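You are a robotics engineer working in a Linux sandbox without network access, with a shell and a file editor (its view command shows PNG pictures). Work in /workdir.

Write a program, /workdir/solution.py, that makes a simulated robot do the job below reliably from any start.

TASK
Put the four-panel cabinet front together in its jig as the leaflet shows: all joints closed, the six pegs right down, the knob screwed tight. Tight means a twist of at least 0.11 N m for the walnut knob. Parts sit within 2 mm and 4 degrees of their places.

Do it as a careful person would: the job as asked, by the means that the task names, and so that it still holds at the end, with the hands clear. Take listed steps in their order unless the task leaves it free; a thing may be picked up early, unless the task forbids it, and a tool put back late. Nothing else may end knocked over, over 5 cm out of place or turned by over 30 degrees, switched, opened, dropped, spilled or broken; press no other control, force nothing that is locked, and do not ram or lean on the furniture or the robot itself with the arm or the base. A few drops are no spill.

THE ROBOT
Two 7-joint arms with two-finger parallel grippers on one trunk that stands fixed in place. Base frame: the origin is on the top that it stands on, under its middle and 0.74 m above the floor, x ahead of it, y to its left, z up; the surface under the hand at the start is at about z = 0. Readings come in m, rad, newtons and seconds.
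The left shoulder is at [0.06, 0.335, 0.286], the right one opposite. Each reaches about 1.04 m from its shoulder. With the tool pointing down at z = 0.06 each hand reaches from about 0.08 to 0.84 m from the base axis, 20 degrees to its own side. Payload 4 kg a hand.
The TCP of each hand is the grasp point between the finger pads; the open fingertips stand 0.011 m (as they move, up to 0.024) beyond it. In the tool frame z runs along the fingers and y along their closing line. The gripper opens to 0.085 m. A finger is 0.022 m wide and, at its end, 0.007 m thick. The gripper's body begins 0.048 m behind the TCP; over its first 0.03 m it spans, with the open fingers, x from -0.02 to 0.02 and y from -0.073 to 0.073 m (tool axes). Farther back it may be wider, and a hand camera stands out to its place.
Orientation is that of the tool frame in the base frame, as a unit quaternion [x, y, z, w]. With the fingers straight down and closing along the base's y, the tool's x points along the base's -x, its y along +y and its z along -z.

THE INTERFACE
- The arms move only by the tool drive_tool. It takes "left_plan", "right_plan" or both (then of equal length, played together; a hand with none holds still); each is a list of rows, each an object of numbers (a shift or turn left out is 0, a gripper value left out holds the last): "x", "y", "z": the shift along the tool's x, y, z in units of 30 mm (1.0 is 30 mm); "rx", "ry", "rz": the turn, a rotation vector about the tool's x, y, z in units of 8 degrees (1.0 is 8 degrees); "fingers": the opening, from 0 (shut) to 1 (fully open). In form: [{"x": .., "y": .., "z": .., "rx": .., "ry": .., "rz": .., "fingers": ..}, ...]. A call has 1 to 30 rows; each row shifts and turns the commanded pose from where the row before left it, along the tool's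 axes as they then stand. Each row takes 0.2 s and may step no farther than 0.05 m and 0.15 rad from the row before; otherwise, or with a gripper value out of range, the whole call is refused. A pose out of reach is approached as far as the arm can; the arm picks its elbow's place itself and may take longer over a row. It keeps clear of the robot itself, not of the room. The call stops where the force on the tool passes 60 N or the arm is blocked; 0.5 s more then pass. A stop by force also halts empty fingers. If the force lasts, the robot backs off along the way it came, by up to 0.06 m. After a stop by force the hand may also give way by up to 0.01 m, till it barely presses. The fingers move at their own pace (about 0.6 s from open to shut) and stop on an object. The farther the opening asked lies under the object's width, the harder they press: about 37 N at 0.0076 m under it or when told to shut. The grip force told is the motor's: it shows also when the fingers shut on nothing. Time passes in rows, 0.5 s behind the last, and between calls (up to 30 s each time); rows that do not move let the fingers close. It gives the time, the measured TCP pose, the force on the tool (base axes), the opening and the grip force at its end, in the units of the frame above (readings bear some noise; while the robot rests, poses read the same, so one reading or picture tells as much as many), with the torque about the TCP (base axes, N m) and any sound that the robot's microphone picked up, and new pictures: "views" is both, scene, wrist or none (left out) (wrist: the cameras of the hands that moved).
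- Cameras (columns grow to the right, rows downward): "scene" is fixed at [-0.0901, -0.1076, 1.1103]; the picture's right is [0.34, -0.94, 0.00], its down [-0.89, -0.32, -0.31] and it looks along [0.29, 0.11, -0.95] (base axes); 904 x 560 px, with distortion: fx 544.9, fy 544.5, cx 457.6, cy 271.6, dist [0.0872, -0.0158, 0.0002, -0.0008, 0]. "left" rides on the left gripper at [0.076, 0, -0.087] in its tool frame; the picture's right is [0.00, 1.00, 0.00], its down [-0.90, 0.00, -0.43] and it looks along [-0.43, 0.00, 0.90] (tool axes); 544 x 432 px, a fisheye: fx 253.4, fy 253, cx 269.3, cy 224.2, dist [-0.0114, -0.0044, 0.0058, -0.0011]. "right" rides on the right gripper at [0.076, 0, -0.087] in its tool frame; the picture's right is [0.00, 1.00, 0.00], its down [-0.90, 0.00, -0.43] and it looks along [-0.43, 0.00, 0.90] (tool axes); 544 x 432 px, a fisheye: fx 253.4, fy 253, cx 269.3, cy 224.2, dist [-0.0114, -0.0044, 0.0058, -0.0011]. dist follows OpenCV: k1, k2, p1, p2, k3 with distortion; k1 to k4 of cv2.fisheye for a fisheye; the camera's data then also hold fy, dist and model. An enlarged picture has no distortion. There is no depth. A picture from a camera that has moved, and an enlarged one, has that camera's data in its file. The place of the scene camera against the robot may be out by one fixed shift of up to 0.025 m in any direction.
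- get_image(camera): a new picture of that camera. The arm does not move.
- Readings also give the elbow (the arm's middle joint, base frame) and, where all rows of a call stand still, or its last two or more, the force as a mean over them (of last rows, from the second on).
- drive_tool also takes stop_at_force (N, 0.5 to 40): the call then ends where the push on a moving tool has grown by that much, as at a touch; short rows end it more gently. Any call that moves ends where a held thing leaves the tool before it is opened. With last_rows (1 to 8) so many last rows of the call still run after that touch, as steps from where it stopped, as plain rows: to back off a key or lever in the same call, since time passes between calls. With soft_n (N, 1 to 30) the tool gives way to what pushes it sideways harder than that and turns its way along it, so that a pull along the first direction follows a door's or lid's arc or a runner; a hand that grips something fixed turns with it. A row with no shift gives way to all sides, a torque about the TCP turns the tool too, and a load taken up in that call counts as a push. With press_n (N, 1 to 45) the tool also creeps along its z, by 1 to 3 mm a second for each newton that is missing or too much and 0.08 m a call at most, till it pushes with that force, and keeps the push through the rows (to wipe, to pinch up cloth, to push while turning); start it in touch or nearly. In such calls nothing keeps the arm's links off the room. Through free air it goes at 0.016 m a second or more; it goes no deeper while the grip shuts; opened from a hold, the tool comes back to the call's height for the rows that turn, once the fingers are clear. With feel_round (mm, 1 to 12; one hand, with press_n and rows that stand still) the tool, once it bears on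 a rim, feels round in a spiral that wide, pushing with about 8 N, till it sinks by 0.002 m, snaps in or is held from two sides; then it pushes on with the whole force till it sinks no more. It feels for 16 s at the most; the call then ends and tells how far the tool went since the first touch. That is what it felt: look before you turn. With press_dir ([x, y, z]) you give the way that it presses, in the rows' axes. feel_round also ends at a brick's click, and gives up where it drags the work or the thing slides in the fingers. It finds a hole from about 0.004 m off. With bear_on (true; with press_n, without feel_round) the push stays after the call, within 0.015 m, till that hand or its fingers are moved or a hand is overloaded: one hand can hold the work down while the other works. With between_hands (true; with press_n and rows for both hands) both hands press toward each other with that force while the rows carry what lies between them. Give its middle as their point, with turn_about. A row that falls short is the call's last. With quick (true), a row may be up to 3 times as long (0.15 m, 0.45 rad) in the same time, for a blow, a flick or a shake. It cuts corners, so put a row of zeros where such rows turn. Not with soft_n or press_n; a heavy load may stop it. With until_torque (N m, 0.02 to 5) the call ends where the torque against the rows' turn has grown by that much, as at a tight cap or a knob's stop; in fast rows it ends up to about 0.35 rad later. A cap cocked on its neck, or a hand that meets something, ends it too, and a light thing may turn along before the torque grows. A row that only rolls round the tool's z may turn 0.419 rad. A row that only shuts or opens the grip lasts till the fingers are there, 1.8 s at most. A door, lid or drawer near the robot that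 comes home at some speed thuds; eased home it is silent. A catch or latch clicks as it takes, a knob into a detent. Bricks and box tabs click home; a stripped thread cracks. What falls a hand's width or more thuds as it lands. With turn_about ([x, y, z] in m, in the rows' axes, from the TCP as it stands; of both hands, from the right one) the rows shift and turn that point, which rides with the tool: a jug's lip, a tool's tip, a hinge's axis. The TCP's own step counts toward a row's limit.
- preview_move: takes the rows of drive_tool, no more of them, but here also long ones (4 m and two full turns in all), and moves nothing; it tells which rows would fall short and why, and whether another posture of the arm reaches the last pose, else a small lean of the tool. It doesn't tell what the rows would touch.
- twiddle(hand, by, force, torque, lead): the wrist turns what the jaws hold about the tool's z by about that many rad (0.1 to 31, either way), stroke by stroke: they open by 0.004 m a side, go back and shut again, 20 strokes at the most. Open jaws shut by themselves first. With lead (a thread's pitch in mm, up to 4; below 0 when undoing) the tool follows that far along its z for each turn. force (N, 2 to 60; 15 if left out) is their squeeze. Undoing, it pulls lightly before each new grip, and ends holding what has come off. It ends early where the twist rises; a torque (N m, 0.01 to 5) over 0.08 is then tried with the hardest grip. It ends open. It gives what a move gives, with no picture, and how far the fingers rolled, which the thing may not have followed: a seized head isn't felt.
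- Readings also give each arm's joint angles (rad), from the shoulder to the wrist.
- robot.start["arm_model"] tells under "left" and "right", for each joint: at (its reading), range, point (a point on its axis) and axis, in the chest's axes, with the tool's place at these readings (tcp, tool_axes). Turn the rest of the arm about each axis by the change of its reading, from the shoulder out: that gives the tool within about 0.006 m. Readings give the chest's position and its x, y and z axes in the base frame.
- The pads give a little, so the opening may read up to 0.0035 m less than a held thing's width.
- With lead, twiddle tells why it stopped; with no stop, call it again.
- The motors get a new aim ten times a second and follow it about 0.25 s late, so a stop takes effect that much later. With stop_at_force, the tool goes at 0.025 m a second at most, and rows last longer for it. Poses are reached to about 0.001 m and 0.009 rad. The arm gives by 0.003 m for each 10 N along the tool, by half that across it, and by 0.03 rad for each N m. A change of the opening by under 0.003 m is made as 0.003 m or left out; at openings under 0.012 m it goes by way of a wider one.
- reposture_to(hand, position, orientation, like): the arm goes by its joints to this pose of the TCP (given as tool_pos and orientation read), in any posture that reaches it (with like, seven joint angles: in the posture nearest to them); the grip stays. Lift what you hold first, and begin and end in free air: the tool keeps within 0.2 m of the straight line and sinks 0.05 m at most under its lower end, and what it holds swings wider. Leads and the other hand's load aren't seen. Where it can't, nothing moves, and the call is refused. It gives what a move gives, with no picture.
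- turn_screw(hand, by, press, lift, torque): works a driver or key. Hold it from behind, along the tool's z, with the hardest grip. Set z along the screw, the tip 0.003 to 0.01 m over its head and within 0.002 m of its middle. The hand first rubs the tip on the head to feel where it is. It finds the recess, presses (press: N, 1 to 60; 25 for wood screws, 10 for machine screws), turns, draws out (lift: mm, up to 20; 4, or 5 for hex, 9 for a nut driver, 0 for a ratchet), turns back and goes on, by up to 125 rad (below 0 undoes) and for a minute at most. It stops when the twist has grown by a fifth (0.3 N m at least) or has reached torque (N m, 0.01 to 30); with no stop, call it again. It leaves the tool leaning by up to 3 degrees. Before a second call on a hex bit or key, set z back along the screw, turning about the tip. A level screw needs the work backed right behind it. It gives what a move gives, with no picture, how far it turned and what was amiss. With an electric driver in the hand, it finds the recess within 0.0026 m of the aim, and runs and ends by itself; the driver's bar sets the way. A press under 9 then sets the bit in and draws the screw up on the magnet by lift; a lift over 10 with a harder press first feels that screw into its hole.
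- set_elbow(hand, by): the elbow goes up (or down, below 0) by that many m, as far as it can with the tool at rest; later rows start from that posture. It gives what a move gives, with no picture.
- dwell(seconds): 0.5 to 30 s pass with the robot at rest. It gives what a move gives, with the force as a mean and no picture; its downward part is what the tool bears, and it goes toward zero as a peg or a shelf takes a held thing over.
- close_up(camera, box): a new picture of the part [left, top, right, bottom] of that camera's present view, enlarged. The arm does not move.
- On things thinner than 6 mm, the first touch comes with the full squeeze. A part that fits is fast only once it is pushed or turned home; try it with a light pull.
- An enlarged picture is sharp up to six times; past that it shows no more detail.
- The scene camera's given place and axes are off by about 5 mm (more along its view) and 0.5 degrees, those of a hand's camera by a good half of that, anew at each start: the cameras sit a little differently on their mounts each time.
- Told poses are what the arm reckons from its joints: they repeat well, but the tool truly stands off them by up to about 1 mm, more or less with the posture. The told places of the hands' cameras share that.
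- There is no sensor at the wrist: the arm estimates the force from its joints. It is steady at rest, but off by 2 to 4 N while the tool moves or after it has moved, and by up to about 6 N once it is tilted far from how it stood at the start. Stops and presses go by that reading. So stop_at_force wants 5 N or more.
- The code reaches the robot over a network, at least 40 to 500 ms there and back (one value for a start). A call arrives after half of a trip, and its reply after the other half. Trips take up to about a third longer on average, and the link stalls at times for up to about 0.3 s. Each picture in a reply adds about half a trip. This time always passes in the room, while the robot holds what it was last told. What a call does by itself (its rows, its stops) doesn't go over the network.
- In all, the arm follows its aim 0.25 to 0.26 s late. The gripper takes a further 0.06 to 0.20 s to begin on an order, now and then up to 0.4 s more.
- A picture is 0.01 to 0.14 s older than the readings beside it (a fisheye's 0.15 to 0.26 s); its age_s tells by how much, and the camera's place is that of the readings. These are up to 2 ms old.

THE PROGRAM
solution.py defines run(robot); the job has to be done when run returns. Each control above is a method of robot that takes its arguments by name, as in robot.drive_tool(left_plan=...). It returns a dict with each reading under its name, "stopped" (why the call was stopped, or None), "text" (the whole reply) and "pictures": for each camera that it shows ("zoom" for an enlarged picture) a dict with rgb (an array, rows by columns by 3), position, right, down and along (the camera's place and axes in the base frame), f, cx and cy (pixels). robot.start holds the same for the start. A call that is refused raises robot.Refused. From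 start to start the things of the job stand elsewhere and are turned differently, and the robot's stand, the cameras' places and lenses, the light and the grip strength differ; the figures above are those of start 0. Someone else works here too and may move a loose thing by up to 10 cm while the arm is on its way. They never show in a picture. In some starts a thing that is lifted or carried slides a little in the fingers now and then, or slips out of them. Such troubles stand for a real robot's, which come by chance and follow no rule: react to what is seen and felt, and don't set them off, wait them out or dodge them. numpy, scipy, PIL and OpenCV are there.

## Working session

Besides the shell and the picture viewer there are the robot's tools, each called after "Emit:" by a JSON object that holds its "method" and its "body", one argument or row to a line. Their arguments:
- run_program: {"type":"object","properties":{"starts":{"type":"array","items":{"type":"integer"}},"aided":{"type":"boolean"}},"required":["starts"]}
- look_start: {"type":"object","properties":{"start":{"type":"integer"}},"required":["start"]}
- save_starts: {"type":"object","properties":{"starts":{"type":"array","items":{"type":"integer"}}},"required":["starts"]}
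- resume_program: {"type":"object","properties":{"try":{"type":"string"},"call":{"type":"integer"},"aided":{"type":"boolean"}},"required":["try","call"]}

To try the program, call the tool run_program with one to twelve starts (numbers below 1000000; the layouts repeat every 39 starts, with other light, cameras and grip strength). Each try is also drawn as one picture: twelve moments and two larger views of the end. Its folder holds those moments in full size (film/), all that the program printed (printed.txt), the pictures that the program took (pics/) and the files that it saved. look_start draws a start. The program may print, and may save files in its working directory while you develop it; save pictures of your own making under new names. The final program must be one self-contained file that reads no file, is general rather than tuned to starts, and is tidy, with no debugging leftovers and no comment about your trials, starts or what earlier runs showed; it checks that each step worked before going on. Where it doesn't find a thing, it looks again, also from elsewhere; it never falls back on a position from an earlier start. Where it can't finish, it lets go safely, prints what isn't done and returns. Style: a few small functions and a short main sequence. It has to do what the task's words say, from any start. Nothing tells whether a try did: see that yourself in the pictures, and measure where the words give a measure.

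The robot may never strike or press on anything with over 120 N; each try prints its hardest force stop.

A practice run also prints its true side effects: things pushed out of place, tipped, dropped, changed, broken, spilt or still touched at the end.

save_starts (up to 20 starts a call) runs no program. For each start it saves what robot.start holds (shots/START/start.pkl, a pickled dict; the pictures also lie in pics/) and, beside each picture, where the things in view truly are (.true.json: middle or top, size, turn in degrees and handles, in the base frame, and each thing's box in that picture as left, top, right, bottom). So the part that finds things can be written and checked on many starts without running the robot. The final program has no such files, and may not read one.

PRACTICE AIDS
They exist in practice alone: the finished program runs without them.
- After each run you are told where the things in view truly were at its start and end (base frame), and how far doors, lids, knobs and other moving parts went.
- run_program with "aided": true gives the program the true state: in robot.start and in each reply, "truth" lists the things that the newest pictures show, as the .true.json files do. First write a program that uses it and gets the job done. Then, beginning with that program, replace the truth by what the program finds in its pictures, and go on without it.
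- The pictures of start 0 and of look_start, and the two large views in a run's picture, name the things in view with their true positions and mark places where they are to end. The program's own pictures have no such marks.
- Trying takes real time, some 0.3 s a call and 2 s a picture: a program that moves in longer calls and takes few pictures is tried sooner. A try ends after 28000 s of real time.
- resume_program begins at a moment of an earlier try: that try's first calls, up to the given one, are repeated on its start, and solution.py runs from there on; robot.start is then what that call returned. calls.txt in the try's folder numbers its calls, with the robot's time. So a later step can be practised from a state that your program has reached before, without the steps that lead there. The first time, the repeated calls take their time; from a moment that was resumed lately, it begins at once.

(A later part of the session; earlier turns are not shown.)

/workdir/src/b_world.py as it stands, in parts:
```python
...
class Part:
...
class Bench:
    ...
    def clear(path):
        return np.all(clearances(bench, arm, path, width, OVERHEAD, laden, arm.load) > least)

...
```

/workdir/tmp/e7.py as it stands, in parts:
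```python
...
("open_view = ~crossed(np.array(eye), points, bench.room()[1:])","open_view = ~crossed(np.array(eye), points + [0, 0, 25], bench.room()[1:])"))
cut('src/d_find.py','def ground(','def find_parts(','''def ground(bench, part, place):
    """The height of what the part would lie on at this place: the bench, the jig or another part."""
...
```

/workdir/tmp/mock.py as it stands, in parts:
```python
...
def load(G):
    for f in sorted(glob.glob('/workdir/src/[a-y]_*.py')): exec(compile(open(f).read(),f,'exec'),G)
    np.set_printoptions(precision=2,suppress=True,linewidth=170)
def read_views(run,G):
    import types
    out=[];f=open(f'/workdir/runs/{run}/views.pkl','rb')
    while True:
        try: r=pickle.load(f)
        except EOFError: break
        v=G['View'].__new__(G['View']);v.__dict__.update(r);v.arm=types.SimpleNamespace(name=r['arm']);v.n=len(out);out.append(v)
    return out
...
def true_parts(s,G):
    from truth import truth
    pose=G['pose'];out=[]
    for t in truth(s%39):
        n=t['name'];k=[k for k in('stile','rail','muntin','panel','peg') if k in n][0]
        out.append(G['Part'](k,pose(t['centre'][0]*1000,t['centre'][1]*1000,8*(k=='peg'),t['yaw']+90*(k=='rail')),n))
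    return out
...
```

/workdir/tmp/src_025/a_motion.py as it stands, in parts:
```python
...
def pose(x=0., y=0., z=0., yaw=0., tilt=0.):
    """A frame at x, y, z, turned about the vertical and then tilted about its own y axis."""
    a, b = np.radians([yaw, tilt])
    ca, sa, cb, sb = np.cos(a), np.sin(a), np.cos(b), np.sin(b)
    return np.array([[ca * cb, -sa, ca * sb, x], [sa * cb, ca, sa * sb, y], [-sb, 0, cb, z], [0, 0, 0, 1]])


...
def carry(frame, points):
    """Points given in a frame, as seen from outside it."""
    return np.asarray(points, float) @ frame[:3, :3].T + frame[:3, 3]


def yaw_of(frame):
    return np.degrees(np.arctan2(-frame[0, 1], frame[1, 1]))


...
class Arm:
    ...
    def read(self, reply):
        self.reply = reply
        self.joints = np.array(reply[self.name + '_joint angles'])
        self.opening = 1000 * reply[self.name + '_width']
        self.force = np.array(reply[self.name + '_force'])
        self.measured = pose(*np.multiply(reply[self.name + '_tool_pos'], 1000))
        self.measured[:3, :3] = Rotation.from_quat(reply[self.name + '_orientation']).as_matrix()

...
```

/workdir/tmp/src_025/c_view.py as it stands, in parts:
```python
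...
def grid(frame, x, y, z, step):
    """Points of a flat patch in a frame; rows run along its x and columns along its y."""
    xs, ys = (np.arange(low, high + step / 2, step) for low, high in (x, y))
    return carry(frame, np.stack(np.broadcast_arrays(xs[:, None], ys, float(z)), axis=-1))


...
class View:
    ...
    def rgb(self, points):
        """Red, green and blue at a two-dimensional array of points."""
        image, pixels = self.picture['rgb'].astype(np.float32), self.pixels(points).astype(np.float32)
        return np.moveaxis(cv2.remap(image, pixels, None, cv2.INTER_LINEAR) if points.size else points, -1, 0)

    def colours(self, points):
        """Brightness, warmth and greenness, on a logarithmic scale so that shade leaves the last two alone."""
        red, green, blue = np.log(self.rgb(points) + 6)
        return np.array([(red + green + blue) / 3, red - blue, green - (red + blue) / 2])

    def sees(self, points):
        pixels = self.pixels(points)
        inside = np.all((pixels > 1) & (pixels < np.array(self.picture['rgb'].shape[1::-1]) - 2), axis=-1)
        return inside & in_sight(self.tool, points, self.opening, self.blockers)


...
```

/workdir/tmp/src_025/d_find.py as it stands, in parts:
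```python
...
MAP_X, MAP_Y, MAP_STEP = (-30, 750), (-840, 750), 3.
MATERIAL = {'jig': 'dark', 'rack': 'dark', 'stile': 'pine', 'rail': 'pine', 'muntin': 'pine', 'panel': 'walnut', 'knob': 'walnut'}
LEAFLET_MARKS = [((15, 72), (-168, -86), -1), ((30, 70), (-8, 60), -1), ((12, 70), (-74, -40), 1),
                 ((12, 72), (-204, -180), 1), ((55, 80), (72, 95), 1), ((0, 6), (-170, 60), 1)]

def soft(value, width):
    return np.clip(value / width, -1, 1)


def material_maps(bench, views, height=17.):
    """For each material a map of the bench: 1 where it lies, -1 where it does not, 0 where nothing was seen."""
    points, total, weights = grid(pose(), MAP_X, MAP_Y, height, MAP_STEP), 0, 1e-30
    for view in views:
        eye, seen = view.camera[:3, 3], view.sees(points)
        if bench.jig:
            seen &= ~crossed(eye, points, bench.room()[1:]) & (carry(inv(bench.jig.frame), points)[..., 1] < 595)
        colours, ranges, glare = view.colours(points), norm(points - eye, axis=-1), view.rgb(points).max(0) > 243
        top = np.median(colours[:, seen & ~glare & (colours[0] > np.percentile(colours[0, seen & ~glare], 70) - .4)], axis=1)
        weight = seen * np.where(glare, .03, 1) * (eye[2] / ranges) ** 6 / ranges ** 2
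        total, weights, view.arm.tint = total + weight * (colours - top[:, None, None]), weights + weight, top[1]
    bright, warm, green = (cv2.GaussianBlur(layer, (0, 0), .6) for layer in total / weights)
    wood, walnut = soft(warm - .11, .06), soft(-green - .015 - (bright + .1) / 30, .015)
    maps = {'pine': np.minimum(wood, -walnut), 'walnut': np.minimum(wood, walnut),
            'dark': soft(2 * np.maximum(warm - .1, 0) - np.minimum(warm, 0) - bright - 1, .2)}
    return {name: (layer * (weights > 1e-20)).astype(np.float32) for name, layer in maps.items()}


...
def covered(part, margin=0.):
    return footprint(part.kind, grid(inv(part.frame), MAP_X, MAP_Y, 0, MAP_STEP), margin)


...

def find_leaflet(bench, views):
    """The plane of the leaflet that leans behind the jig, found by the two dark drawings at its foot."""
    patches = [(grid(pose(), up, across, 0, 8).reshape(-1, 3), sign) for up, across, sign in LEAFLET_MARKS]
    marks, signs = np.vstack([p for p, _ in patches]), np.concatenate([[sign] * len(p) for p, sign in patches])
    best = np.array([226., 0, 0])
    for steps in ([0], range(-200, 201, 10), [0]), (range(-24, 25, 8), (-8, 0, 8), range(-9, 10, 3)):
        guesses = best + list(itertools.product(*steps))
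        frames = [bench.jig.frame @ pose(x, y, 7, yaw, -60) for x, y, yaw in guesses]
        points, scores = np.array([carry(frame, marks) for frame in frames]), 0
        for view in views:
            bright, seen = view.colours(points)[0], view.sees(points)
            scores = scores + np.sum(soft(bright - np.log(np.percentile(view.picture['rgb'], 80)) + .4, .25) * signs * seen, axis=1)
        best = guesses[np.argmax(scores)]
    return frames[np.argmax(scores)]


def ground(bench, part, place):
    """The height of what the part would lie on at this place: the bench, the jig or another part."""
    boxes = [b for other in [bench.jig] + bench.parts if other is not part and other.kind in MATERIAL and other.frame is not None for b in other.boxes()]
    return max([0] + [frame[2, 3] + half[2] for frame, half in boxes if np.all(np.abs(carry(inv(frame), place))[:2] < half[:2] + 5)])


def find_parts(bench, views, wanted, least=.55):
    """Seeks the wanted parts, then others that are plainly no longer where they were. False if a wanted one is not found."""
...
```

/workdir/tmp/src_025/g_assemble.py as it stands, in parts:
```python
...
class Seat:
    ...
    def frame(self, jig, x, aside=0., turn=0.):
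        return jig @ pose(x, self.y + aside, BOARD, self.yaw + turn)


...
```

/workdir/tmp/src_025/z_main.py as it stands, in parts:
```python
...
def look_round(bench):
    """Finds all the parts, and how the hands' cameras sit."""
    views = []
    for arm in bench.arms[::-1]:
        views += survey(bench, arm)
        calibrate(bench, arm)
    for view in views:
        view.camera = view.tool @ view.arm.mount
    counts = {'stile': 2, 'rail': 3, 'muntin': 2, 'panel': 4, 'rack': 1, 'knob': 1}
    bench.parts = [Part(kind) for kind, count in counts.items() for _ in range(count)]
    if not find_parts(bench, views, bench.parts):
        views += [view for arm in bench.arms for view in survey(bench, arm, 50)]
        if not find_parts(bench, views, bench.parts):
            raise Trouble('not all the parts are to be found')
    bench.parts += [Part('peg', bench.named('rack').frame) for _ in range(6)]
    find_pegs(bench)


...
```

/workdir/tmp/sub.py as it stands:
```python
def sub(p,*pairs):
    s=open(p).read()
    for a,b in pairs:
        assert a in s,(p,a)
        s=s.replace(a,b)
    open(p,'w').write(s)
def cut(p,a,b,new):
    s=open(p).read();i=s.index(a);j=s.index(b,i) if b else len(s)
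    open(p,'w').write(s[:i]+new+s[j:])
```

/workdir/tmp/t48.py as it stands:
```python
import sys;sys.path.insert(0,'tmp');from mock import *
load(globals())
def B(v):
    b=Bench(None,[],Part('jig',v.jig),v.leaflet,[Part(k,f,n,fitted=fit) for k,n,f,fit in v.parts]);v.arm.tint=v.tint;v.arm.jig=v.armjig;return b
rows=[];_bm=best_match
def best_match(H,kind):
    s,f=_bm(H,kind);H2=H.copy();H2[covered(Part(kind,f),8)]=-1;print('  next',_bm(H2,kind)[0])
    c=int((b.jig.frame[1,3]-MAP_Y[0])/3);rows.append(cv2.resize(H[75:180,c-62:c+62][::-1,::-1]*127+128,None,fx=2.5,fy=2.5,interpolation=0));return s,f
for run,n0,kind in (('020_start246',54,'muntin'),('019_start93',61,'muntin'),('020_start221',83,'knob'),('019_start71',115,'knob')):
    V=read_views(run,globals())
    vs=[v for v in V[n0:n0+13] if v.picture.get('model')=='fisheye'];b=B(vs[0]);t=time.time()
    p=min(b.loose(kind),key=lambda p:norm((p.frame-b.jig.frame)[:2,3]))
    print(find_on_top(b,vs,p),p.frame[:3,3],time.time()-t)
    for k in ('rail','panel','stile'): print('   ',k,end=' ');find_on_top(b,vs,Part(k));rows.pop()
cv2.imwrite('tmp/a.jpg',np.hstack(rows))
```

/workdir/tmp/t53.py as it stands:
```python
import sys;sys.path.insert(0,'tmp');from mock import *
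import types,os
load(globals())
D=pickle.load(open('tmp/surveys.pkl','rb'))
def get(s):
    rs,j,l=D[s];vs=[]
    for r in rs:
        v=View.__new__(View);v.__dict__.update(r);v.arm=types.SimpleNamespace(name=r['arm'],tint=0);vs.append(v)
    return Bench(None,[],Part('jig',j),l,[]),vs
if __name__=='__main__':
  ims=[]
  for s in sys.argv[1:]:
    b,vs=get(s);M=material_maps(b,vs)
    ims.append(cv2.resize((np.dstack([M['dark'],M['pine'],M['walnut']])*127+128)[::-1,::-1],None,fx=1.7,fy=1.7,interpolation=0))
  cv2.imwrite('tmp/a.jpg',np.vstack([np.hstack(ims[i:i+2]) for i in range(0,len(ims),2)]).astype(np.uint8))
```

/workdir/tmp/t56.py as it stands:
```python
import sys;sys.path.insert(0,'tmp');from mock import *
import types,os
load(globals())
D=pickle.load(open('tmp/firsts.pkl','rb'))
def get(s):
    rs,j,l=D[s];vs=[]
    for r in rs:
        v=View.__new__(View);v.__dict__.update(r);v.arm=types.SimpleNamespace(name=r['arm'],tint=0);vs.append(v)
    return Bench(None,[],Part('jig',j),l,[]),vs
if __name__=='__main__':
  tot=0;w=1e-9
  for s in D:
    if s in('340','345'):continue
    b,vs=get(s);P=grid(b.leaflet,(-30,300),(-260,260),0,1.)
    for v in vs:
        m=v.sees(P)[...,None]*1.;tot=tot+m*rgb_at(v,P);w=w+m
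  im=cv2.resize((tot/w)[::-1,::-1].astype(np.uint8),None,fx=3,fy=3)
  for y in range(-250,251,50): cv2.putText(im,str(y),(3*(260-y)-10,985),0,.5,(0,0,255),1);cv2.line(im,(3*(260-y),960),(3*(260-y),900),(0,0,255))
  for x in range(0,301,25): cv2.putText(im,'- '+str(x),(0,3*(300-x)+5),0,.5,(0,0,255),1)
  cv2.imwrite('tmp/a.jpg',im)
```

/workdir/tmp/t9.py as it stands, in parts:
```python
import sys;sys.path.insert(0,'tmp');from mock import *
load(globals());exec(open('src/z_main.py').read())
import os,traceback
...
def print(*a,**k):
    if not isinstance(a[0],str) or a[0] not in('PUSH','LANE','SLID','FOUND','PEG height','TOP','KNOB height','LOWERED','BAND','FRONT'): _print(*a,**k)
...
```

View /workdir/tmp/a.jpg

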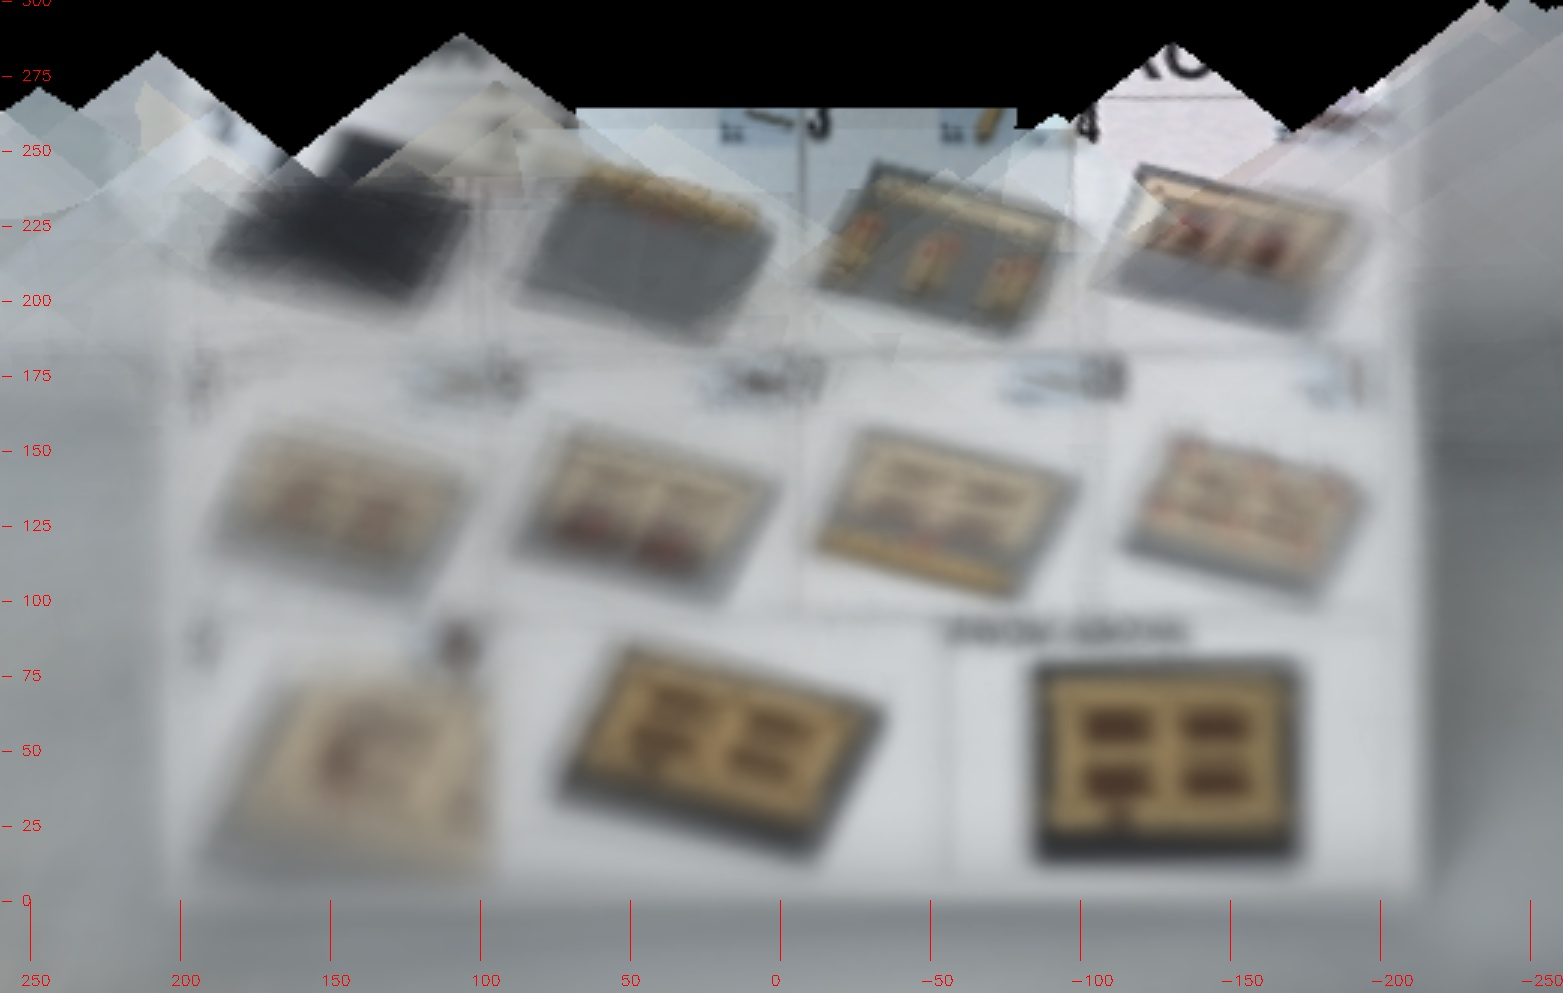

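```bash
cd /workdir && python3 - <<'E'
import sys; sys.path.insert(0,'tmp')
from sub import *
cut('src/d_find.py','LEAFLET_MARKS','\n\ndef soft','DRAWINGS = [(46, -129, 30, 42), (50, 22, 26, 40), (42, 135, 30, 34), *((130, y, 20, 34) for y in (148, 46, -54, -153))]\n')
cut('src/d_find.py','def find_leaflet','def ground','''def find_leaflet(bench, views):
    """The plane of the leaflet that leans behind the jig, found by the warm colours of its drawings."""
    marks = grid(pose(), (0, 170), (-280, 280), 0, 7).reshape(-1, 3)
    drawn = np.any([np.all(np.abs(marks[:, :2] - (x, y)) < halves, axis=1) for x, y, *halves in DRAWINGS], axis=0)
    best = np.array([226., 0, 0])
    for steps in ([0], range(-200, 201, 10), [0]), (range(-24, 25, 8), (-8, 0, 8), range(-9, 10, 3)):
        guesses = best + list(itertools.product(*steps))
        frames = [bench.jig.frame @ pose(x, y, 7, yaw, -60) for x, y, yaw in guesses]
        points, scores = np.array([carry(frame, marks) for frame in frames]), 0
        for view in views:
            warm = view.colours(points)[1]
            scores = scores + np.clip(warm - np.median(warm) - .06, 0, .15) * view.sees(points) @ (drawn - .5)
        best = guesses[np.argmax(scores)]
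    return frames[np.argmax(scores)]


''')
E
cat > tmp/t57.py <<'E'
import sys;sys.path.insert(0,'tmp');from t56 import *
for s in sorted(D,key=lambda s:(int(s)%39,int(s))):
    b,vs=get(s);old=inv(b.jig.frame)@b.leaflet
    t=time.time();new=inv(b.jig.frame)@find_leaflet(b,vs)
    print(int(s)%39,s,'old',old[:2,3].round(),round(yaw_of(old)),'new',new[:2,3].round(),round(yaw_of(new)),round(time.time()-t,1),'  <<<<'*bool(norm((new-old)[:2,3])>15))
E
python3 tmp/t57.py
```

```text
0 0 old [218. -30.] 3 new [218. -38.] 3 0.5 
0 312 old [218. -40.] 0 new [226. -40.] 0 0.4 
1 1 old [218. -58.] -3 new [218. -58.] 0 0.4 
1 40 old [210. -50.] 3 new [218. -50.] 0 0.3 
2 2 old [226.  40.] 0 new [226.  40.] 3 0.3 
2 236 old [226.  50.] 0 new [226.  50.] 3 0.3 
3 3 old [210. -80.] 3 new [210. -80.] 3 0.5 
4 43 old [226.  12.] 0 new [234.  18.] 0 0.3 
4 82 old [234.  10.] 0 new [234.  10.] 0 0.4 
5 5 old [210. -30.] 0 new [210. -30.] 0 0.4 
5 317 old [218. -30.] -3 new [218. -30.] 0 0.4 
6 6 old [202. -92.] 3 new [202. -90.] 3 0.5 
6 123 old [202. -92.] 0 new [202. -88.] 3 0.4 
6 201 old [202. -82.] 0 new [202. -80.] 0 0.4 
7 7 old [226. -20.] 3 new [234. -20.] 0 0.4 
7 85 old [226. -20.] 3 new [234. -20.] 0 0.5 
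7 241 old [234. -20.] 0 new [234. -28.] 3 0.4 
8 47 old [218.  -8.] 6 new [226.  -8.] 3 0.4 
9 321 old [218.  50.] 0 new [218.  50.] 0 0.4 
9 399 old [218.  50.] 0 new [218.  50.] 0 0.4 
10 10 old [218. 100.] 0 new [218. 100.] 0 0.5 
10 49 old [218.  92.] 0 new [218. 100.] 0 0.5 
10 88 old [218. 100.] 0 new [218. 100.] 0 0.5 
11 50 old [226. -20.] 0 new [226. -20.] 0 0.5 
11 206 old [218. -30.] 3 new [226. -30.] 0 0.7 
12 246 old [226. -62.] -3 new [226. -60.] -3 0.6 
12 402 old [226. -60.] -3 new [226. -60.] -3 0.6 
13 13 old [218. -30.] 6 new [226. -28.] 3 0.6 
14 14 old [210.  32.] 3 new [218.  32.] 0 0.7 
14 53 old [218.  38.] 0 new [218.  32.] 0 0.8 
15 93 old [218.  12.] 6 new [226.  12.] 3 0.6 
15 405 old [226.  10.] 3 new [234.  12.] 3 0.7 
16 16 old [226.   2.] 3 new [234.   2.] 3 0.5 
16 211 old [234.  12.] 0 new [234.   2.] 3 0.5 
16 406 old [226.  12.] 3 new [226.  10.] 3 0.7 
17 56 old [210. -90.] 0 new [210. -92.] 0 0.6 
17 134 old [210. -90.] 0 new [218. -90.] 0 0.6 
17 251 old [210. -98.] 3 new [218. -92.] 0 0.6 
18 18 old [226. -12.] -3 new [226. -12.] -3 0.7 
18 57 old [218. -20.] 0 new [226. -20.] -3 0.6 
18 408 old [226. -20.] -3 new [226. -20.] -3 0.5 
19 97 old [202. -62.] 0 new [202. -68.] 3 0.5 
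19 409 old [202. -72.] 3 new [202. -70.] 3 0.7 
20 59 old [234.  18.] 0 new [234.  20.] 0 0.5 
21 216 old [210.   2.] 0 new [218.  10.] -3 0.5 
21 411 old [210.  10.] 0 new [218.  10.] -3 0.6 
22 22 old [234.  10.] -3 new [226.  10.] 0 0.5 
22 256 old [226.   8.] 0 new [226.   8.] 0 0.5 
22 412 old [226.   8.] 0 new [226.   8.] 0 0.4 
23 23 old [218.   0.] 0 new [218.   0.] 0 0.4 
23 62 old [218.  -8.] 3 new [218.  -8.] 0 0.5 
24 24 old [218. -90.] 3 new [226. -90.] 3 0.4 
25 337 old [218.  80.] -3 new [218.  80.] -3 0.4 
26 65 old [226. -50.] -3 new [226. -52.] -3 0.4 
26 104 old [218. -68.] 0 new [226. -60.] -3 0.4 
26 221 old [218. -52.] -3 new [218. -52.] -3 1.0 
27 339 old [218. -58.] -3 new [226. -52.] -3 0.5 
28 340 old [226. 160.] -3 new [218.  10.] -3 0.5   <<<<
29 68 old [234.  78.] 0 new [234.  78.] 0 0.6 
29 146 old [242.  80.] 0 new [242.  78.] 0 0.5 
30 30 old [234. -80.] 3 new [242. -80.] 0 0.5 
30 69 old [226. -88.] 6 new [234. -90.] 3 0.5 
30 342 old [234. -88.] 3 new [242. -80.] 0 0.5 
31 226 old [234. -40.] -3 new [226. -40.] 3 0.4 
31 421 old [226. -40.] 3 new [234. -40.] 0 0.4 
32 71 old [202. -52.] -3 new [210. -50.] -3 0.5 
32 344 old [202. -50.] 0 new [210. -50.] -3 0.5 
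33 345 old [202.  50.] 3 new [210. -92.] -3 0.7   <<<<
34 112 old [226. -38.] 0 new [226. -38.] 0 0.5 
35 347 old [218.  50.] 0 new [218.  50.] 0 0.5 
36 36 old [242.  70.] -3 new [234.  68.] 0 0.7 
36 75 old [242.  68.] -3 new [242.  68.] 0 0.5 
36 231 old [242.  68.] -3 new [242.  68.] 0 0.5 
37 349 old [202. -30.] 0 new [210. -28.] 0 0.5 
38 155 old [210. -80.] 6 new [218. -80.] 6 0.6 
38 350 old [210. -80.] 6 new [218. -80.] 6 0.5 
```

```bash
cd /workdir && cat > tmp/t58.py <<'E'
import sys;sys.path.insert(0,'tmp');from t53 import *
for s in ('412','409','2','406','221','82','10','321'):
    b,vs=get(s);T=true_parts(int(s),globals())
    P=grid(pose(), MAP_X, MAP_Y, 17, MAP_STEP)
    pine=np.any([covered(p,-5) for p in T if MATERIAL.get(p.kind)=='pine'],0)
    bare=~np.any([covered(p,30) for p in T if p.kind!='peg']+[covered(b.jig,20)],0)&(P[...,0]>60)&(P[...,0]<420)&(abs(P[...,1]-b.jig.frame[1,3])<500)
    R=[];
    for v in vs:
        seen=v.sees(P)&(norm(P-v.camera[:3,3],axis=-1)<480);c=v.colours(P);mx=v.rgb(P).max(0);glare=mx>243
        top=np.median(c[:, seen & ~glare & (c[0] > np.percentile(c[0, seen & ~glare], 70) - .4)], axis=1)
        R.append((mx[seen&pine],c[1][seen&pine]-top[1],mx[seen&bare],c[1][seen&bare]-top[1],[top[1]]))
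    a,w,a2,w2,t=(np.concatenate(x) for x in zip(*R))
    print(s,'tint',t)
    for lo,hi in ((120,160),(160,190),(190,210),(210,225),(225,235),(235,243),(243,250),(250,256)):
        m=(a>=lo)&(a<hi);m2=(a2>=lo)&(a2<hi)
        print('   ',lo,m.sum(),np.percentile(w[m],[20,50]) if m.sum()>20 else '', '| bench',m2.sum(),np.percentile(w2[m2],[50,95]) if m2.sum()>20 else '')
E
python3 tmp/t58.py
```

```text
412 tint [-0.04 -0.04 -0.03 -0.08 -0.08 -0.08]
    120 69 [0.18 0.22] | bench 1610 [0.01 0.03]
    160 484 [0.2  0.24] | bench 4043 [0.   0.01]
    190 1004 [0.17 0.2 ] | bench 4585 [-0.    0.01]
    210 825 [0.12 0.16] | bench 6018 [-0.    0.01]
    225 614 [0.14 0.17] | bench 5793 [0.   0.01]
    235 617 [0.1  0.13] | bench 2492 [0.   0.01]
    243 163 [0.12 0.15] | bench 3005 [0.01 0.01]
    250 155 [0.11 0.13] | bench 829 [0.01 0.01]
409 tint [-0.07 -0.07 -0.06 -0.05 -0.05 -0.05]
    120 192 [0.21 0.23] | bench 1635 [0.01 0.03]
    160 843 [0.2  0.22] | bench 4221 [0.   0.01]
    190 931 [0.21 0.22] | bench 2953 [-0.    0.01]
    210 930 [0.19 0.21] | bench 2479 [-0.    0.01]
    225 860 [0.12 0.13] | bench 2089 [0.   0.02]
    235 629 [0.13 0.17] | bench 1958 [0.01 0.02]
    243 530 [0.14 0.16] | bench 1276 [0.01 0.02]
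    250 435 [0.14 0.19] | bench 5119 [0.03 0.05]
2 tint [-0.16 -0.15 -0.15 -0.08 -0.08 -0.09]
    120 77 [0.19 0.23] | bench 1644 [-0.01  0.17]
    160 250 [0.2  0.22] | bench 2424 [-0.01  0.01]
    190 516 [0.21 0.24] | bench 2011 [-0.01  0.01]
    210 940 [0.2  0.22] | bench 3700 [0.   0.01]
    225 783 [0.19 0.21] | bench 2832 [0.   0.01]
    235 408 [0.18 0.2 ] | bench 3162 [0.01 0.03]
    243 477 [0.18 0.19] | bench 3061 [0.01 0.03]
    250 1346 [0.1  0.15] | bench 11461 [0.05 0.09]
406 tint [ 0.    0.   -0.01  0.1   0.09  0.09]
    120 717 [0.24 0.27] | bench 6921 [0.01 0.03]
    160 2619 [0.2  0.22] | bench 13082 [-0.01  0.01]
    190 804 [0.17 0.19] | bench 3524 [-0.01  0.  ]
    210 142 [0.17 0.21] | bench 1303 [-0.01 -0.  ]
    225 248 [0.17 0.2 ] | bench 269 [-0.01 -0.01]
    235 165 [0.18 0.22] | bench 7 
    243 166 [0.17 0.2 ] | bench 0 
    250 55 [0.19 0.2 ] | bench 0 
221 tint [-0.01 -0.01 -0.02 -0.04 -0.04 -0.05]
    120 81 [0.21 0.25] | bench 3940 [0.   0.03]
    160 412 [0.2  0.23] | bench 3464 [-0.    0.01]
    190 554 [0.2  0.23] | bench 6178 [-0.    0.01]
    210 1289 [0.2  0.23] | bench 5678 [-0.    0.01]
    225 770 [0.17 0.19] | bench 2480 [-0.    0.01]
    235 419 [0.15 0.18] | bench 2450 [-0.    0.01]
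    243 453 [0.09 0.15] | bench 1613 [-0.    0.01]
    250 384 [0.1  0.13] | bench 511 [-0.    0.01]
82 tint [0.05 0.05 0.04 0.06 0.06 0.05]
    120 144 [0.22 0.26] | bench 4991 [0.   0.03]
    160 443 [0.21 0.24] | bench 4827 [-0.    0.03]
    190 1780 [0.21 0.24] | bench 6330 [-0.    0.01]
    210 1461 [0.2  0.23] | bench 5498 [-0.    0.01]
    225 567 [0.19 0.21] | bench 4412 [-0.01  0.  ]
    235 298 [0.17 0.2 ] | bench 2123 [-0.01 -0.  ]
    243 147 [0.17 0.18] | bench 1779 [-0.01 -0.01]
    250 58 [0.15 0.16] | bench 423 [-0.02 -0.01]
10 tint [ 0.04  0.04  0.03 -0.   -0.01 -0.01]
    120 790 [0.23 0.26] | bench 8005 [0.   0.02]
    160 2368 [0.21 0.23] | bench 14565 [-0.    0.01]
    190 1356 [0.19 0.21] | bench 4824 [-0.01  0.  ]
    210 470 [0.17 0.2 ] | bench 724 [-0.  0.]
    225 152 [0.15 0.18] | bench 0 
    235 11  | bench 0 
    243 0  | bench 0 
    250 0  | bench 0 
321 tint [-0.08 -0.07 -0.07 -0.16 -0.16 -0.15]
    120 173 [0.19 0.22] | bench 1701 [-0.01  0.01]
    160 754 [0.21 0.22] | bench 6301 [-0.    0.01]
    190 2252 [0.19 0.21] | bench 6416 [-0.    0.01]
    210 1483 [0.18 0.19] | bench 8279 [0.   0.03]
    225 592 [0.16 0.18] | bench 3106 [-0.    0.02]
    235 172 [0.16 0.17] | bench 1337 [0.   0.02]
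    243 140 [0.15 0.17] | bench 1251 [0.02 0.03]
    250 64 [0.11 0.13] | bench 825 [0.02 0.04]
```

```bash
cd /workdir && cat > tmp/t52.py <<'E'
import sys;sys.path.insert(0,'tmp');from mock import *
import types,os
import t56
from t53 import get,D
load(globals())
src=open('src/d_find.py').read().replace('soft(warm - .11, .06)',sys.argv[1]);exec(src)
_bm=best_match;S=[]
def best_match(H,kind):
    s,f=_bm(H,kind);S.append((kind,s));return s,f
for s in sorted(D,key=int):
    if s not in t56.D: continue
    b,vs=get(s);b0,v0=t56.get(s);b.leaflet=find_leaflet(b0,v0)
    counts = {'stile': 2, 'rail': 3, 'muntin': 2, 'panel': 4, 'rack': 1, 'knob': 1}
    b.parts = [Part(kind) for kind, count in counts.items() for _ in range(count)]+[Part(k) for k in('muntin','knob')]
    S.clear();find_parts(b,vs,b.parts,-1)
    print(s,' '.join(f'{k[:4]} {min(x for kk,x in S[:13] if kk==k):.2f}' for k in counts),'| false',' '.join(f'{x:.2f}' for k,x in S[13:]),flush=True)
E
cat > tmp/st.sh <<'E'
for f in "$@"; do echo $f; for c in 3 5 7 9 11 13; do sort -k$c -n $f | head -5 | awk -v c=$c '{printf "%s:%s  ",$1,$c}END{print $(c-1)}'; done; for c in 16 17; do sort -k$c -n $f | tail -5 | awk -v c=$c '{printf "%s:%s  ",$1,$c}END{print "false"}'; done; done
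E
export OMP_NUM_THREADS=1; (timeout 560 python3 tmp/t52.py 'soft(warm - .09, .04)' > tmp/o1.txt & timeout 560 python3 tmp/t52.py 'soft(warm - .11 + np.clip(bright + .05, 0, .2) / 5, .04)' > tmp/o2.txt; wait); wc -l tmp/o[12].txt; bash tmp/st.sh tmp/o1.txt tmp/o2.txt
```

```text
   64 tmp/o1.txt
   64 tmp/o2.txt
  128 total
tmp/o1.txt
47:0.61  2:0.62  10:0.63  18:0.63  23:0.64  stil
43:0.70  321:0.71  236:0.73  22:0.74  7:0.76  rail
251:0.68  23:0.69  0:0.71  216:0.74  10:0.78  munt
23:0.85  68:0.86  0:0.87  112:0.87  36:0.87  pane
134:0.76  85:0.76  241:0.77  7:0.77  36:0.78  rack
49:0.86  201:0.88  36:0.88  112:0.89  339:0.89  knob
231:0.38  216:0.39  47:0.40  2:0.43  344:0.44  false
10:0.57  241:0.57  75:0.57  49:0.59  231:0.60  false
tmp/o2.txt
2:0.66  47:0.66  10:0.68  18:0.69  344:0.70  stil
43:0.73  49:0.76  88:0.76  321:0.77  10:0.79  rail
251:0.71  0:0.75  23:0.76  10:0.80  56:0.80  munt
23:0.89  112:0.91  36:0.91  65:0.91  0:0.92  pane
134:0.76  85:0.76  241:0.77  7:0.77  36:0.78  rack
49:0.92  112:0.93  201:0.93  36:0.93  0:0.94  knob
123:0.39  241:0.40  5:0.40  344:0.44  2:0.49  false
56:0.53  75:0.53  10:0.54  49:0.54  231:0.58  false
```

```bash
cd /workdir && python3 - <<'E'
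import sys; sys.path.insert(0,'tmp')
from sub import *
sub('src/d_find.py',("    wood, walnut = soft(warm - .11, .06), soft(-green - .015 - (bright + .1) / 30, .015)\n",
"    wood = soft(warm - .11 + np.clip(bright + .05, 0, .2) / 5, .04)  # bright light bleaches it\n    walnut = soft(-green - .015 - (bright + .1) / 30, .015)\n"))
sub('src/z_main.py',("        if not find_parts(bench, views, bench.parts):\n            raise","        if not find_parts(bench, views, bench.parts, .4):\n            raise"))
sub('tmp/t52.py',("for s in sorted(D,key=int):","for s in sorted(D,key=int)[66:][int(sys.argv[2])::2]:"))
E
(timeout 560 python3 tmp/t52.py x 0 > tmp/o1.txt & timeout 560 python3 tmp/t52.py x 1 > tmp/o2.txt; wait); cat tmp/o1.txt tmp/o2.txt; python3 tmp/t48.py 2>&1 | grep -v next; tmp/lg.sh 026_start402 361 400 200
```

```text
347 stil 0.80 rail 0.81 munt 0.88 pane 0.96 rack 0.92 knob 0.97 | false 0.30 0.45
350 stil 0.81 rail 0.89 munt 0.83 pane 0.95 rack 0.90 knob 0.97 | false 0.31 0.37
402 stil 0.76 rail 0.91 munt 0.94 pane 0.95 rack 0.88 knob 0.94 | false 0.29 0.37
406 stil 0.66 rail 0.78 munt 0.89 pane 0.89 rack 0.93 knob 0.94 | false 0.31 0.38
409 stil 0.84 rail 0.92 munt 0.81 pane 0.95 rack 0.91 knob 0.97 | false 0.28 0.37
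412 stil 0.73 rail 0.86 munt 0.83 pane 0.95 rack 0.92 knob 0.95 | false 0.31 0.40
349 stil 0.78 rail 0.83 munt 0.90 pane 0.95 rack 0.92 knob 0.98 | false 0.50 0.32
399 stil 0.83 rail 0.91 munt 0.89 pane 0.92 rack 0.89 knob 0.97 | false 0.30 0.46
405 stil 0.80 rail 0.94 munt 0.77 pane 0.92 rack 0.91 knob 0.94 | false 0.30 0.38
408 stil 0.78 rail 0.89 munt 0.87 pane 0.94 rack 0.83 knob 0.99 | false 0.31 0.52
411 stil 0.81 rail 0.89 munt 0.85 pane 0.96 rack 0.88 knob 0.97 | false 0.31 0.41
421 stil 0.75 rail 0.87 munt 0.86 pane 0.93 rack 0.93 knob 0.95 | false 0.30 0.40
[ WARN:0@64.630] global loadsave.cpp:1063 imwrite_ Unsupported depth image for selected encoder is fallbacked to CV_8U.
ONTOP 0.5414440631866455 [423.  45.] 59.99999999999999
True [423.    45.    32.01] 4.736791133880615
ONTOP 0.3300098180770874 [423.  45.] 68.0
ONTOP 0.11482077091932297 [354. 147.] 0.0
ONTOP 0.16382284462451935 [420.  75.] 84.0
ONTOP 0.7708836793899536 [ 369. -141.] 32.0
True [ 369. -141.   32.] 3.848395824432373
ONTOP 0.45732930302619934 [ 384. -138.] 20.0
ONTOP 0.04780403897166252 [354.  -3.] 0.0
ONTOP 0.20771531760692596 [ 318. -162.] 20.0
ONTOP 0.7908098697662354 [300.  45.] 0.0
True [300.  45.  32.] 3.0832889080047607
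ONTOP 0.34451305866241455 [291. -45.] 92.0
ONTOP 0.20208655297756195 [294.  48.] 0.0
ONTOP 0.2412000149488449 [291.  -9.] 92.0
ONTOP 0.44333767890930176 [333.   6.] 0.0
True [333.     6.    31.01] 2.9325621128082275
ONTOP 0.32731735706329346 [291.  -3.] 88.0
ONTOP 0.1359335482120514 [351.  -3.] 0.0
ONTOP 0.28206613659858704 [291. -57.] 88.0
 361 662.9 l let_go press_dow n 4 to [417. 102.2 179.8] err [-0.99 0.89 -0.7] [2. 6. 4.] w 85.2 F [-0.8 -0.9 -0.3] 
STEP drive_peg call 361 clock 662.9
 362 665.7 l move travel n 7 to [427.7 -160.9 158.9] err [0.34 -0.16 0.35] [-2. 1. -0.] w 85.2 F [-1. 0.8 0.4] 
 VIEW 70 check_place
 MEASURE v70 peg True moved [2.22 0.62] 0.0 jig [119.05 -263.17] 88.0 | draw peg off [0.89 -0.32] -179.0 z [0.008, 0.05] tilt 0
 364 668.1 l come_down take n 2 to [429.9 -160.3 84.9] err [-0.19 -0.48 0.35] [-4. 0. -2.] w 17.6 F [-0.1 1. -0.4] 
 365 669.9 l feel come_down n 6 to [429.9 -160.3 58.9] err [0.01 -0.38 -0.35] [-4. 0. -2.] w 17.6 F [-0.8 -1. 2.1] 
 366 671.0 l fingers 0.0 err [0.01 -0.38 -0.15] w 8.0 F [-0.7 -1. 2.3] 
 367 672.6 l go bring n 5 to [429.9 -160.3 158.9] err [0.51 -0.08 0.05] [2. 3. -2.] w 8.0 F [-0.3 -0.7 -1.] 
 368 675.4 l move travel n11 to [417.7 216.9 164.9] err [-1.37 0.14 -0.15] [-2. -1. 4.] w 8.0 F [-1. -0.7 -1.7] 
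 VIEW 71 bring_over
FOUND [-3.55 1.55 0.] 1.0803871
 370 676.7 l go lower_ont n 3 to [414.1 218.4 90.9] err [-0.32 -0.41 -0.25] [-1. -2. -0.] w 8.0 F [-1.5 0.2 0.4] 
 371 679.4 l feel lower_ont n18 to [414.1 218.4 63.9] err [0.28 -0.61 18.65] [-0. -0. -0.] w 8.0 F [0. -0.4 0.7] STOP11 force on the tool changed
LOWERED 17.6548509528687
 372 680.2 l go lower_ont n 1 to [417.1 218.4 90.9] err [-0.22 -0.21 -0.05] [-1. -2. -0.] w 8.0 F [-0.3 -0.1 -0.9] 
 373 682.7 l feel lower_ont n18 to [417.1 218.4 63.9] err [-0.22 -0.21 19.05] [-0. -0. -0.] w 8.0 F [-1. 0. 1.8] STOP10 force on the tool changed
LOWERED 18.05485095286869
 374 683.5 l go lower_ont n 1 to [411.1 218.4 90.9] err [-0.12 0.29 -0.45] [-1. -2. -0.] w 8.0 F [0.7 0.3 -0.8] 
 375 685.9 l feel lower_ont n18 to [411.1 218.4 63.9] err [-0.22 0.39 18.95] [-0. -0. -0.] w 8.0 F [0.4 -0.8 1.7] STOP9 force on the tool changed 
LOWERED 17.954850952868696
 376 686.6 l go lower_ont n 1 to [414.1 221.4 90.9] err [0.88 -0.21 -0.15] [-1. -2. 2.] w 8.0 F [-0.9 -0.7 -0.8] 
 377 689.2 l feel lower_ont n18 to [414.1 221.4 63.9] err [-0.22 -0.11 18.85] [0. 0. -0.] w 8.0 F [-0.6 -0.3 1.2] STOP10 force on the tool changed
LOWERED 17.854850952868688
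 378 689.9 l go lower_ont n 1 to [414.1 215.4 90.9] err [0.48 -0.31 0.25] [-1. -2. 2.] w 8.0 F [-0.8 0. -1.] 
 379 692.6 l feel lower_ont n19 to [414.1 215.4 63.9] err [0.68 -0.21 18.55] [0. 0. 2.] w 8.0 F [-0.4 0.1 1.1] STOP10 force on the tool changed
LOWERED 17.55485095286869
 380 693.8 l go set_aside n 3 to [414.8 215.2 150.] err [-0.8 0.1 -0.1] [0. 0. 0.] w 8.0 F [-0.4 0. -0.7] 
 381 696.7 l move travel n11 to [429.9 -160.3 158.9] err [-0.09 -0.28 0.05] [-2. -3. -0.] w 8.0 F [-0.1 0.6 -1.9] 
 382 698.1 l go set_down n 4 to [429.9 -160.3 80.9] err [0.01 0.22 -0.15] [3. 1. -0.] w 8.0 F [-0.8 -0.6 0.8] 
 383 699.7 l feel set_down n 5 to [429.9 -160.3 58.9] err [-0.09 0.22 -0.15] [3. 1. -0.] w 8.0 F [-1. -0.4 1.4] 
 384 701.9 l let_go set_down n 4 to [429.9 -160.3 158.9] err [0.01 0.12 0.65] [-1. -2. 3.] w 85.2 F [-0.4 -0.1 -0.4] 
 385 704.1 l move travel n 8 to [249.2 103. 139.1] err [-0.2 0.93 0.07] [-4. -1. 3.] w 85.2 F [-0.8 -0.6 0.6] 
 386 705.1 l come_down push_home n 2 to [249.2 103. 65.1] err [0.7 0.53 0.17] [6. 6. -2.] w 0.0 F [-1.6 -0.1 1.] 
 387 706.9 l feel come_down n 6 to [249.2 103. 39.1] err [0. 0.43 0.37] [-1. 1. -1.] w 0.0 F [-0.5 -0.6 1.2] 
 388 708.9 l feel feel n 8 to [270.7 103. 39.1] err [-14.8 -0.15 0.97] [-3. 3. -11.] w 0.0 F [-2.2 0. 0.4] STOP7 force on the tool changed 
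PUSH knob stile reached 1.12
 389 710.5 l push_home close_up_ n 5 to [286.8 103. 139.1] err [-0.72 -0.07 -0.23] [-0. -3. 9.] w 84.8 F [-1.2 -0.4 -1.6] 
 VIEW 72 short_of_home
REAR knob stile 60.3 1.9 33
 TRUE knob stile [0.285, 0.102, 0.026] 90.0 x-home 1.3
a peg did not go right down; trying again
 391 712.9 l move travel n 8 to [429.9 -160.3 158.9] err [1.21 0.82 -1.65] [5. -3. 7.] w 84.8 F [-0.8 0.9 0.1] 
 VIEW 73 check_place
 MEASURE v73 peg True moved [-0.65 1.42] 0.0 jig [118.4 -261.75] 88.0 | draw peg off [0.24 0.1] -178.0 z [0.008, 0.05] tilt 0
 393 714.5 l come_down take n 2 to [429.2 -158.9 84.9] err [-0.14 0.6 0.15] [-5. 3. -2.] w 18.0 F [-1.5 -0.9 0.4] 
 394 716.3 l feel come_down n 6 to [429.2 -158.9 58.9] err [-0.04 0.4 0.55] [-5. 3. -2.] w 18.0 F [-0.4 -0.7 1.3] 
 395 717.3 l fingers 0.0 err [0.06 0.3 0.75] w 8.0 F [-0.5 -0.9 1.2] 
 396 719.0 l go bring n 5 to [429.2 -158.9 158.9] err [-0.34 0.4 1.85] [-5. 3. -2.] w 8.0 F [0.1 -0.5 -0.7] 
 397 722.0 l move travel n12 to [417.7 216.9 164.9] err [-0.57 -0.56 0.65] [1. -4. 4.] w 8.0 F [-0.4 -0.6 -0.4] 
 VIEW 74 bring_over
FOUND [-1.45 0.65 0.] 1.0587629
 399 723.3 l go lower_ont n 3 to [416.2 217.5 90.9] err [-0.22 0.59 0.35] [4. -1. 2.] w 8.0 F [-1.5 -0.1 1.5] 
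 400 727.7 l feel lower_ont n19 to [416.2 217.5 63.9] err [0.08 -0.21 1.75] [2. -1. -0.] w 8.0 F [-1. -3.3 4.2] 
LOWERED 0.7548509528686793
```

```bash
cd /workdir && cat > tmp/t59.py <<'E'
import sys;sys.path.insert(0,'tmp');from mock import *
load(globals())
for run in sys.argv[1:]:
    V=read_views(run,globals());D={}
    for v in V:
        d=carry(inv(v.tool),np.multiply(v.picture['position'],1000));D.setdefault(v.arm.name,[]).append((v.n,d,v.picture.get('age_s')))
    e=[];
    for a,L in D.items():
        m=np.median([d for _,d,_ in L],0);e+=[(round(norm(d-m),2),n) for n,d,_ in L]
    e.sort();print(run,'med',e[len(e)//2][0],'top',e[-5:],L[3][2])
    if '402' in run: print([(n,(d-m).round(2)) for n,d,_ in L if n in(71,74)], V[71].picture.keys())
E
python3 tmp/t59.py 026_start402 026_start409 026_start411 026_start408 026_start405; grep -h FOUND runs/026*/printed.txt | tr -d '[]' | awk '{printf "%.1f,%.1f  ",$2,$3; if(NR%7==0)print ""}'; grep -c "LOWERED 1[0-9]" runs/02[056]*/printed.txt | grep -v ':0'
```

```text
026_start402 med 0.73 top [(np.float64(1.82), 24), (np.float64(2.09), 15), (np.float64(2.13), 34), (np.float64(2.16), 0), (np.float64(2.21), 27)] 0.193
[] dict_keys(['position', 'right', 'down', 'along', 'f', 'cx', 'cy', 'age_s', 'rgb'])
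026_start409 med 0.7 top [(np.float64(2.02), 63), (np.float64(2.19), 58), (np.float64(2.24), 15), (np.float64(2.97), 0), (np.float64(3.18), 26)] 0.161
026_start411 med 0.79 top [(np.float64(2.05), 68), (np.float64(2.17), 27), (np.float64(2.22), 0), (np.float64(2.24), 15), (np.float64(2.58), 28)] 0.182
026_start408 med 1.0 top [(np.float64(2.44), 26), (np.float64(2.5), 29), (np.float64(2.5), 32), (np.float64(2.64), 21), (np.float64(2.85), 102)] 0.228
026_start405 med 0.68 top [(np.float64(1.87), 32), (np.float64(1.91), 31), (np.float64(1.99), 21), (np.float64(2.03), 61), (np.float64(2.53), 0)] 0.223
-0.2,0.1  -0.2,-0.4  -0.4,-0.4  -0.7,0.3  -0.6,0.5  -0.2,0.5  -0.9,-0.1  
-0.6,-0.6  -1.0,0.2  -0.6,0.1  0.9,0.3  0.8,0.5  0.5,0.1  0.4,0.5  
-0.2,-0.6  -0.8,-0.8  -0.2,-0.7  0.7,-1.6  0.3,-2.5  0.3,-0.8  0.3,-1.2  
-0.8,-0.1  -1.3,-0.2  -1.6,-1.1  0.2,-1.0  0.1,-0.1  0.3,0.5  0.1,-0.1  
-0.7,1.7  -1.3,0.2  -3.5,1.6  -1.4,0.7  1.4,-0.4  1.1,-0.4  -0.1,0.5  
1.3,0.4  -1.3,-2.6  -1.3,-2.8  -0.6,-2.5  0.5,-2.2  -0.8,-2.5  -1.4,-3.0  
-0.7,-2.6  -0.8,-0.4  -1.1,-0.6  -0.8,-1.6  0.3,-0.7  0.1,0.3  0.1,-0.6  
-0.2,-0.8  -0.7,-1.0  -1.4,-1.3  -0.7,-1.4  1.1,-0.6  1.2,-1.0  0.7,-1.3  
0.5,-1.0  -1.0,-0.8  -1.0,-0.7  -1.0,-0.7  -0.1,-0.1  -0.6,-0.2  0.1,0.8  
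0.1,-0.1  -0.7,0.5  -0.7,-0.7  -0.8,-1.0  -0.8,-0.8  -0.8,-0.1  -1.0,-0.1  
-0.1,0.2  -0.2,-0.1  -0.8,-0.4  -0.6,-1.3  1.6,0.2  2.3,0.7  2.5,-0.1  
2.0,-0.5  runs/020_start231/printed.txt:5
runs/026_start256/printed.txt:1
runs/026_start402/printed.txt:5
```

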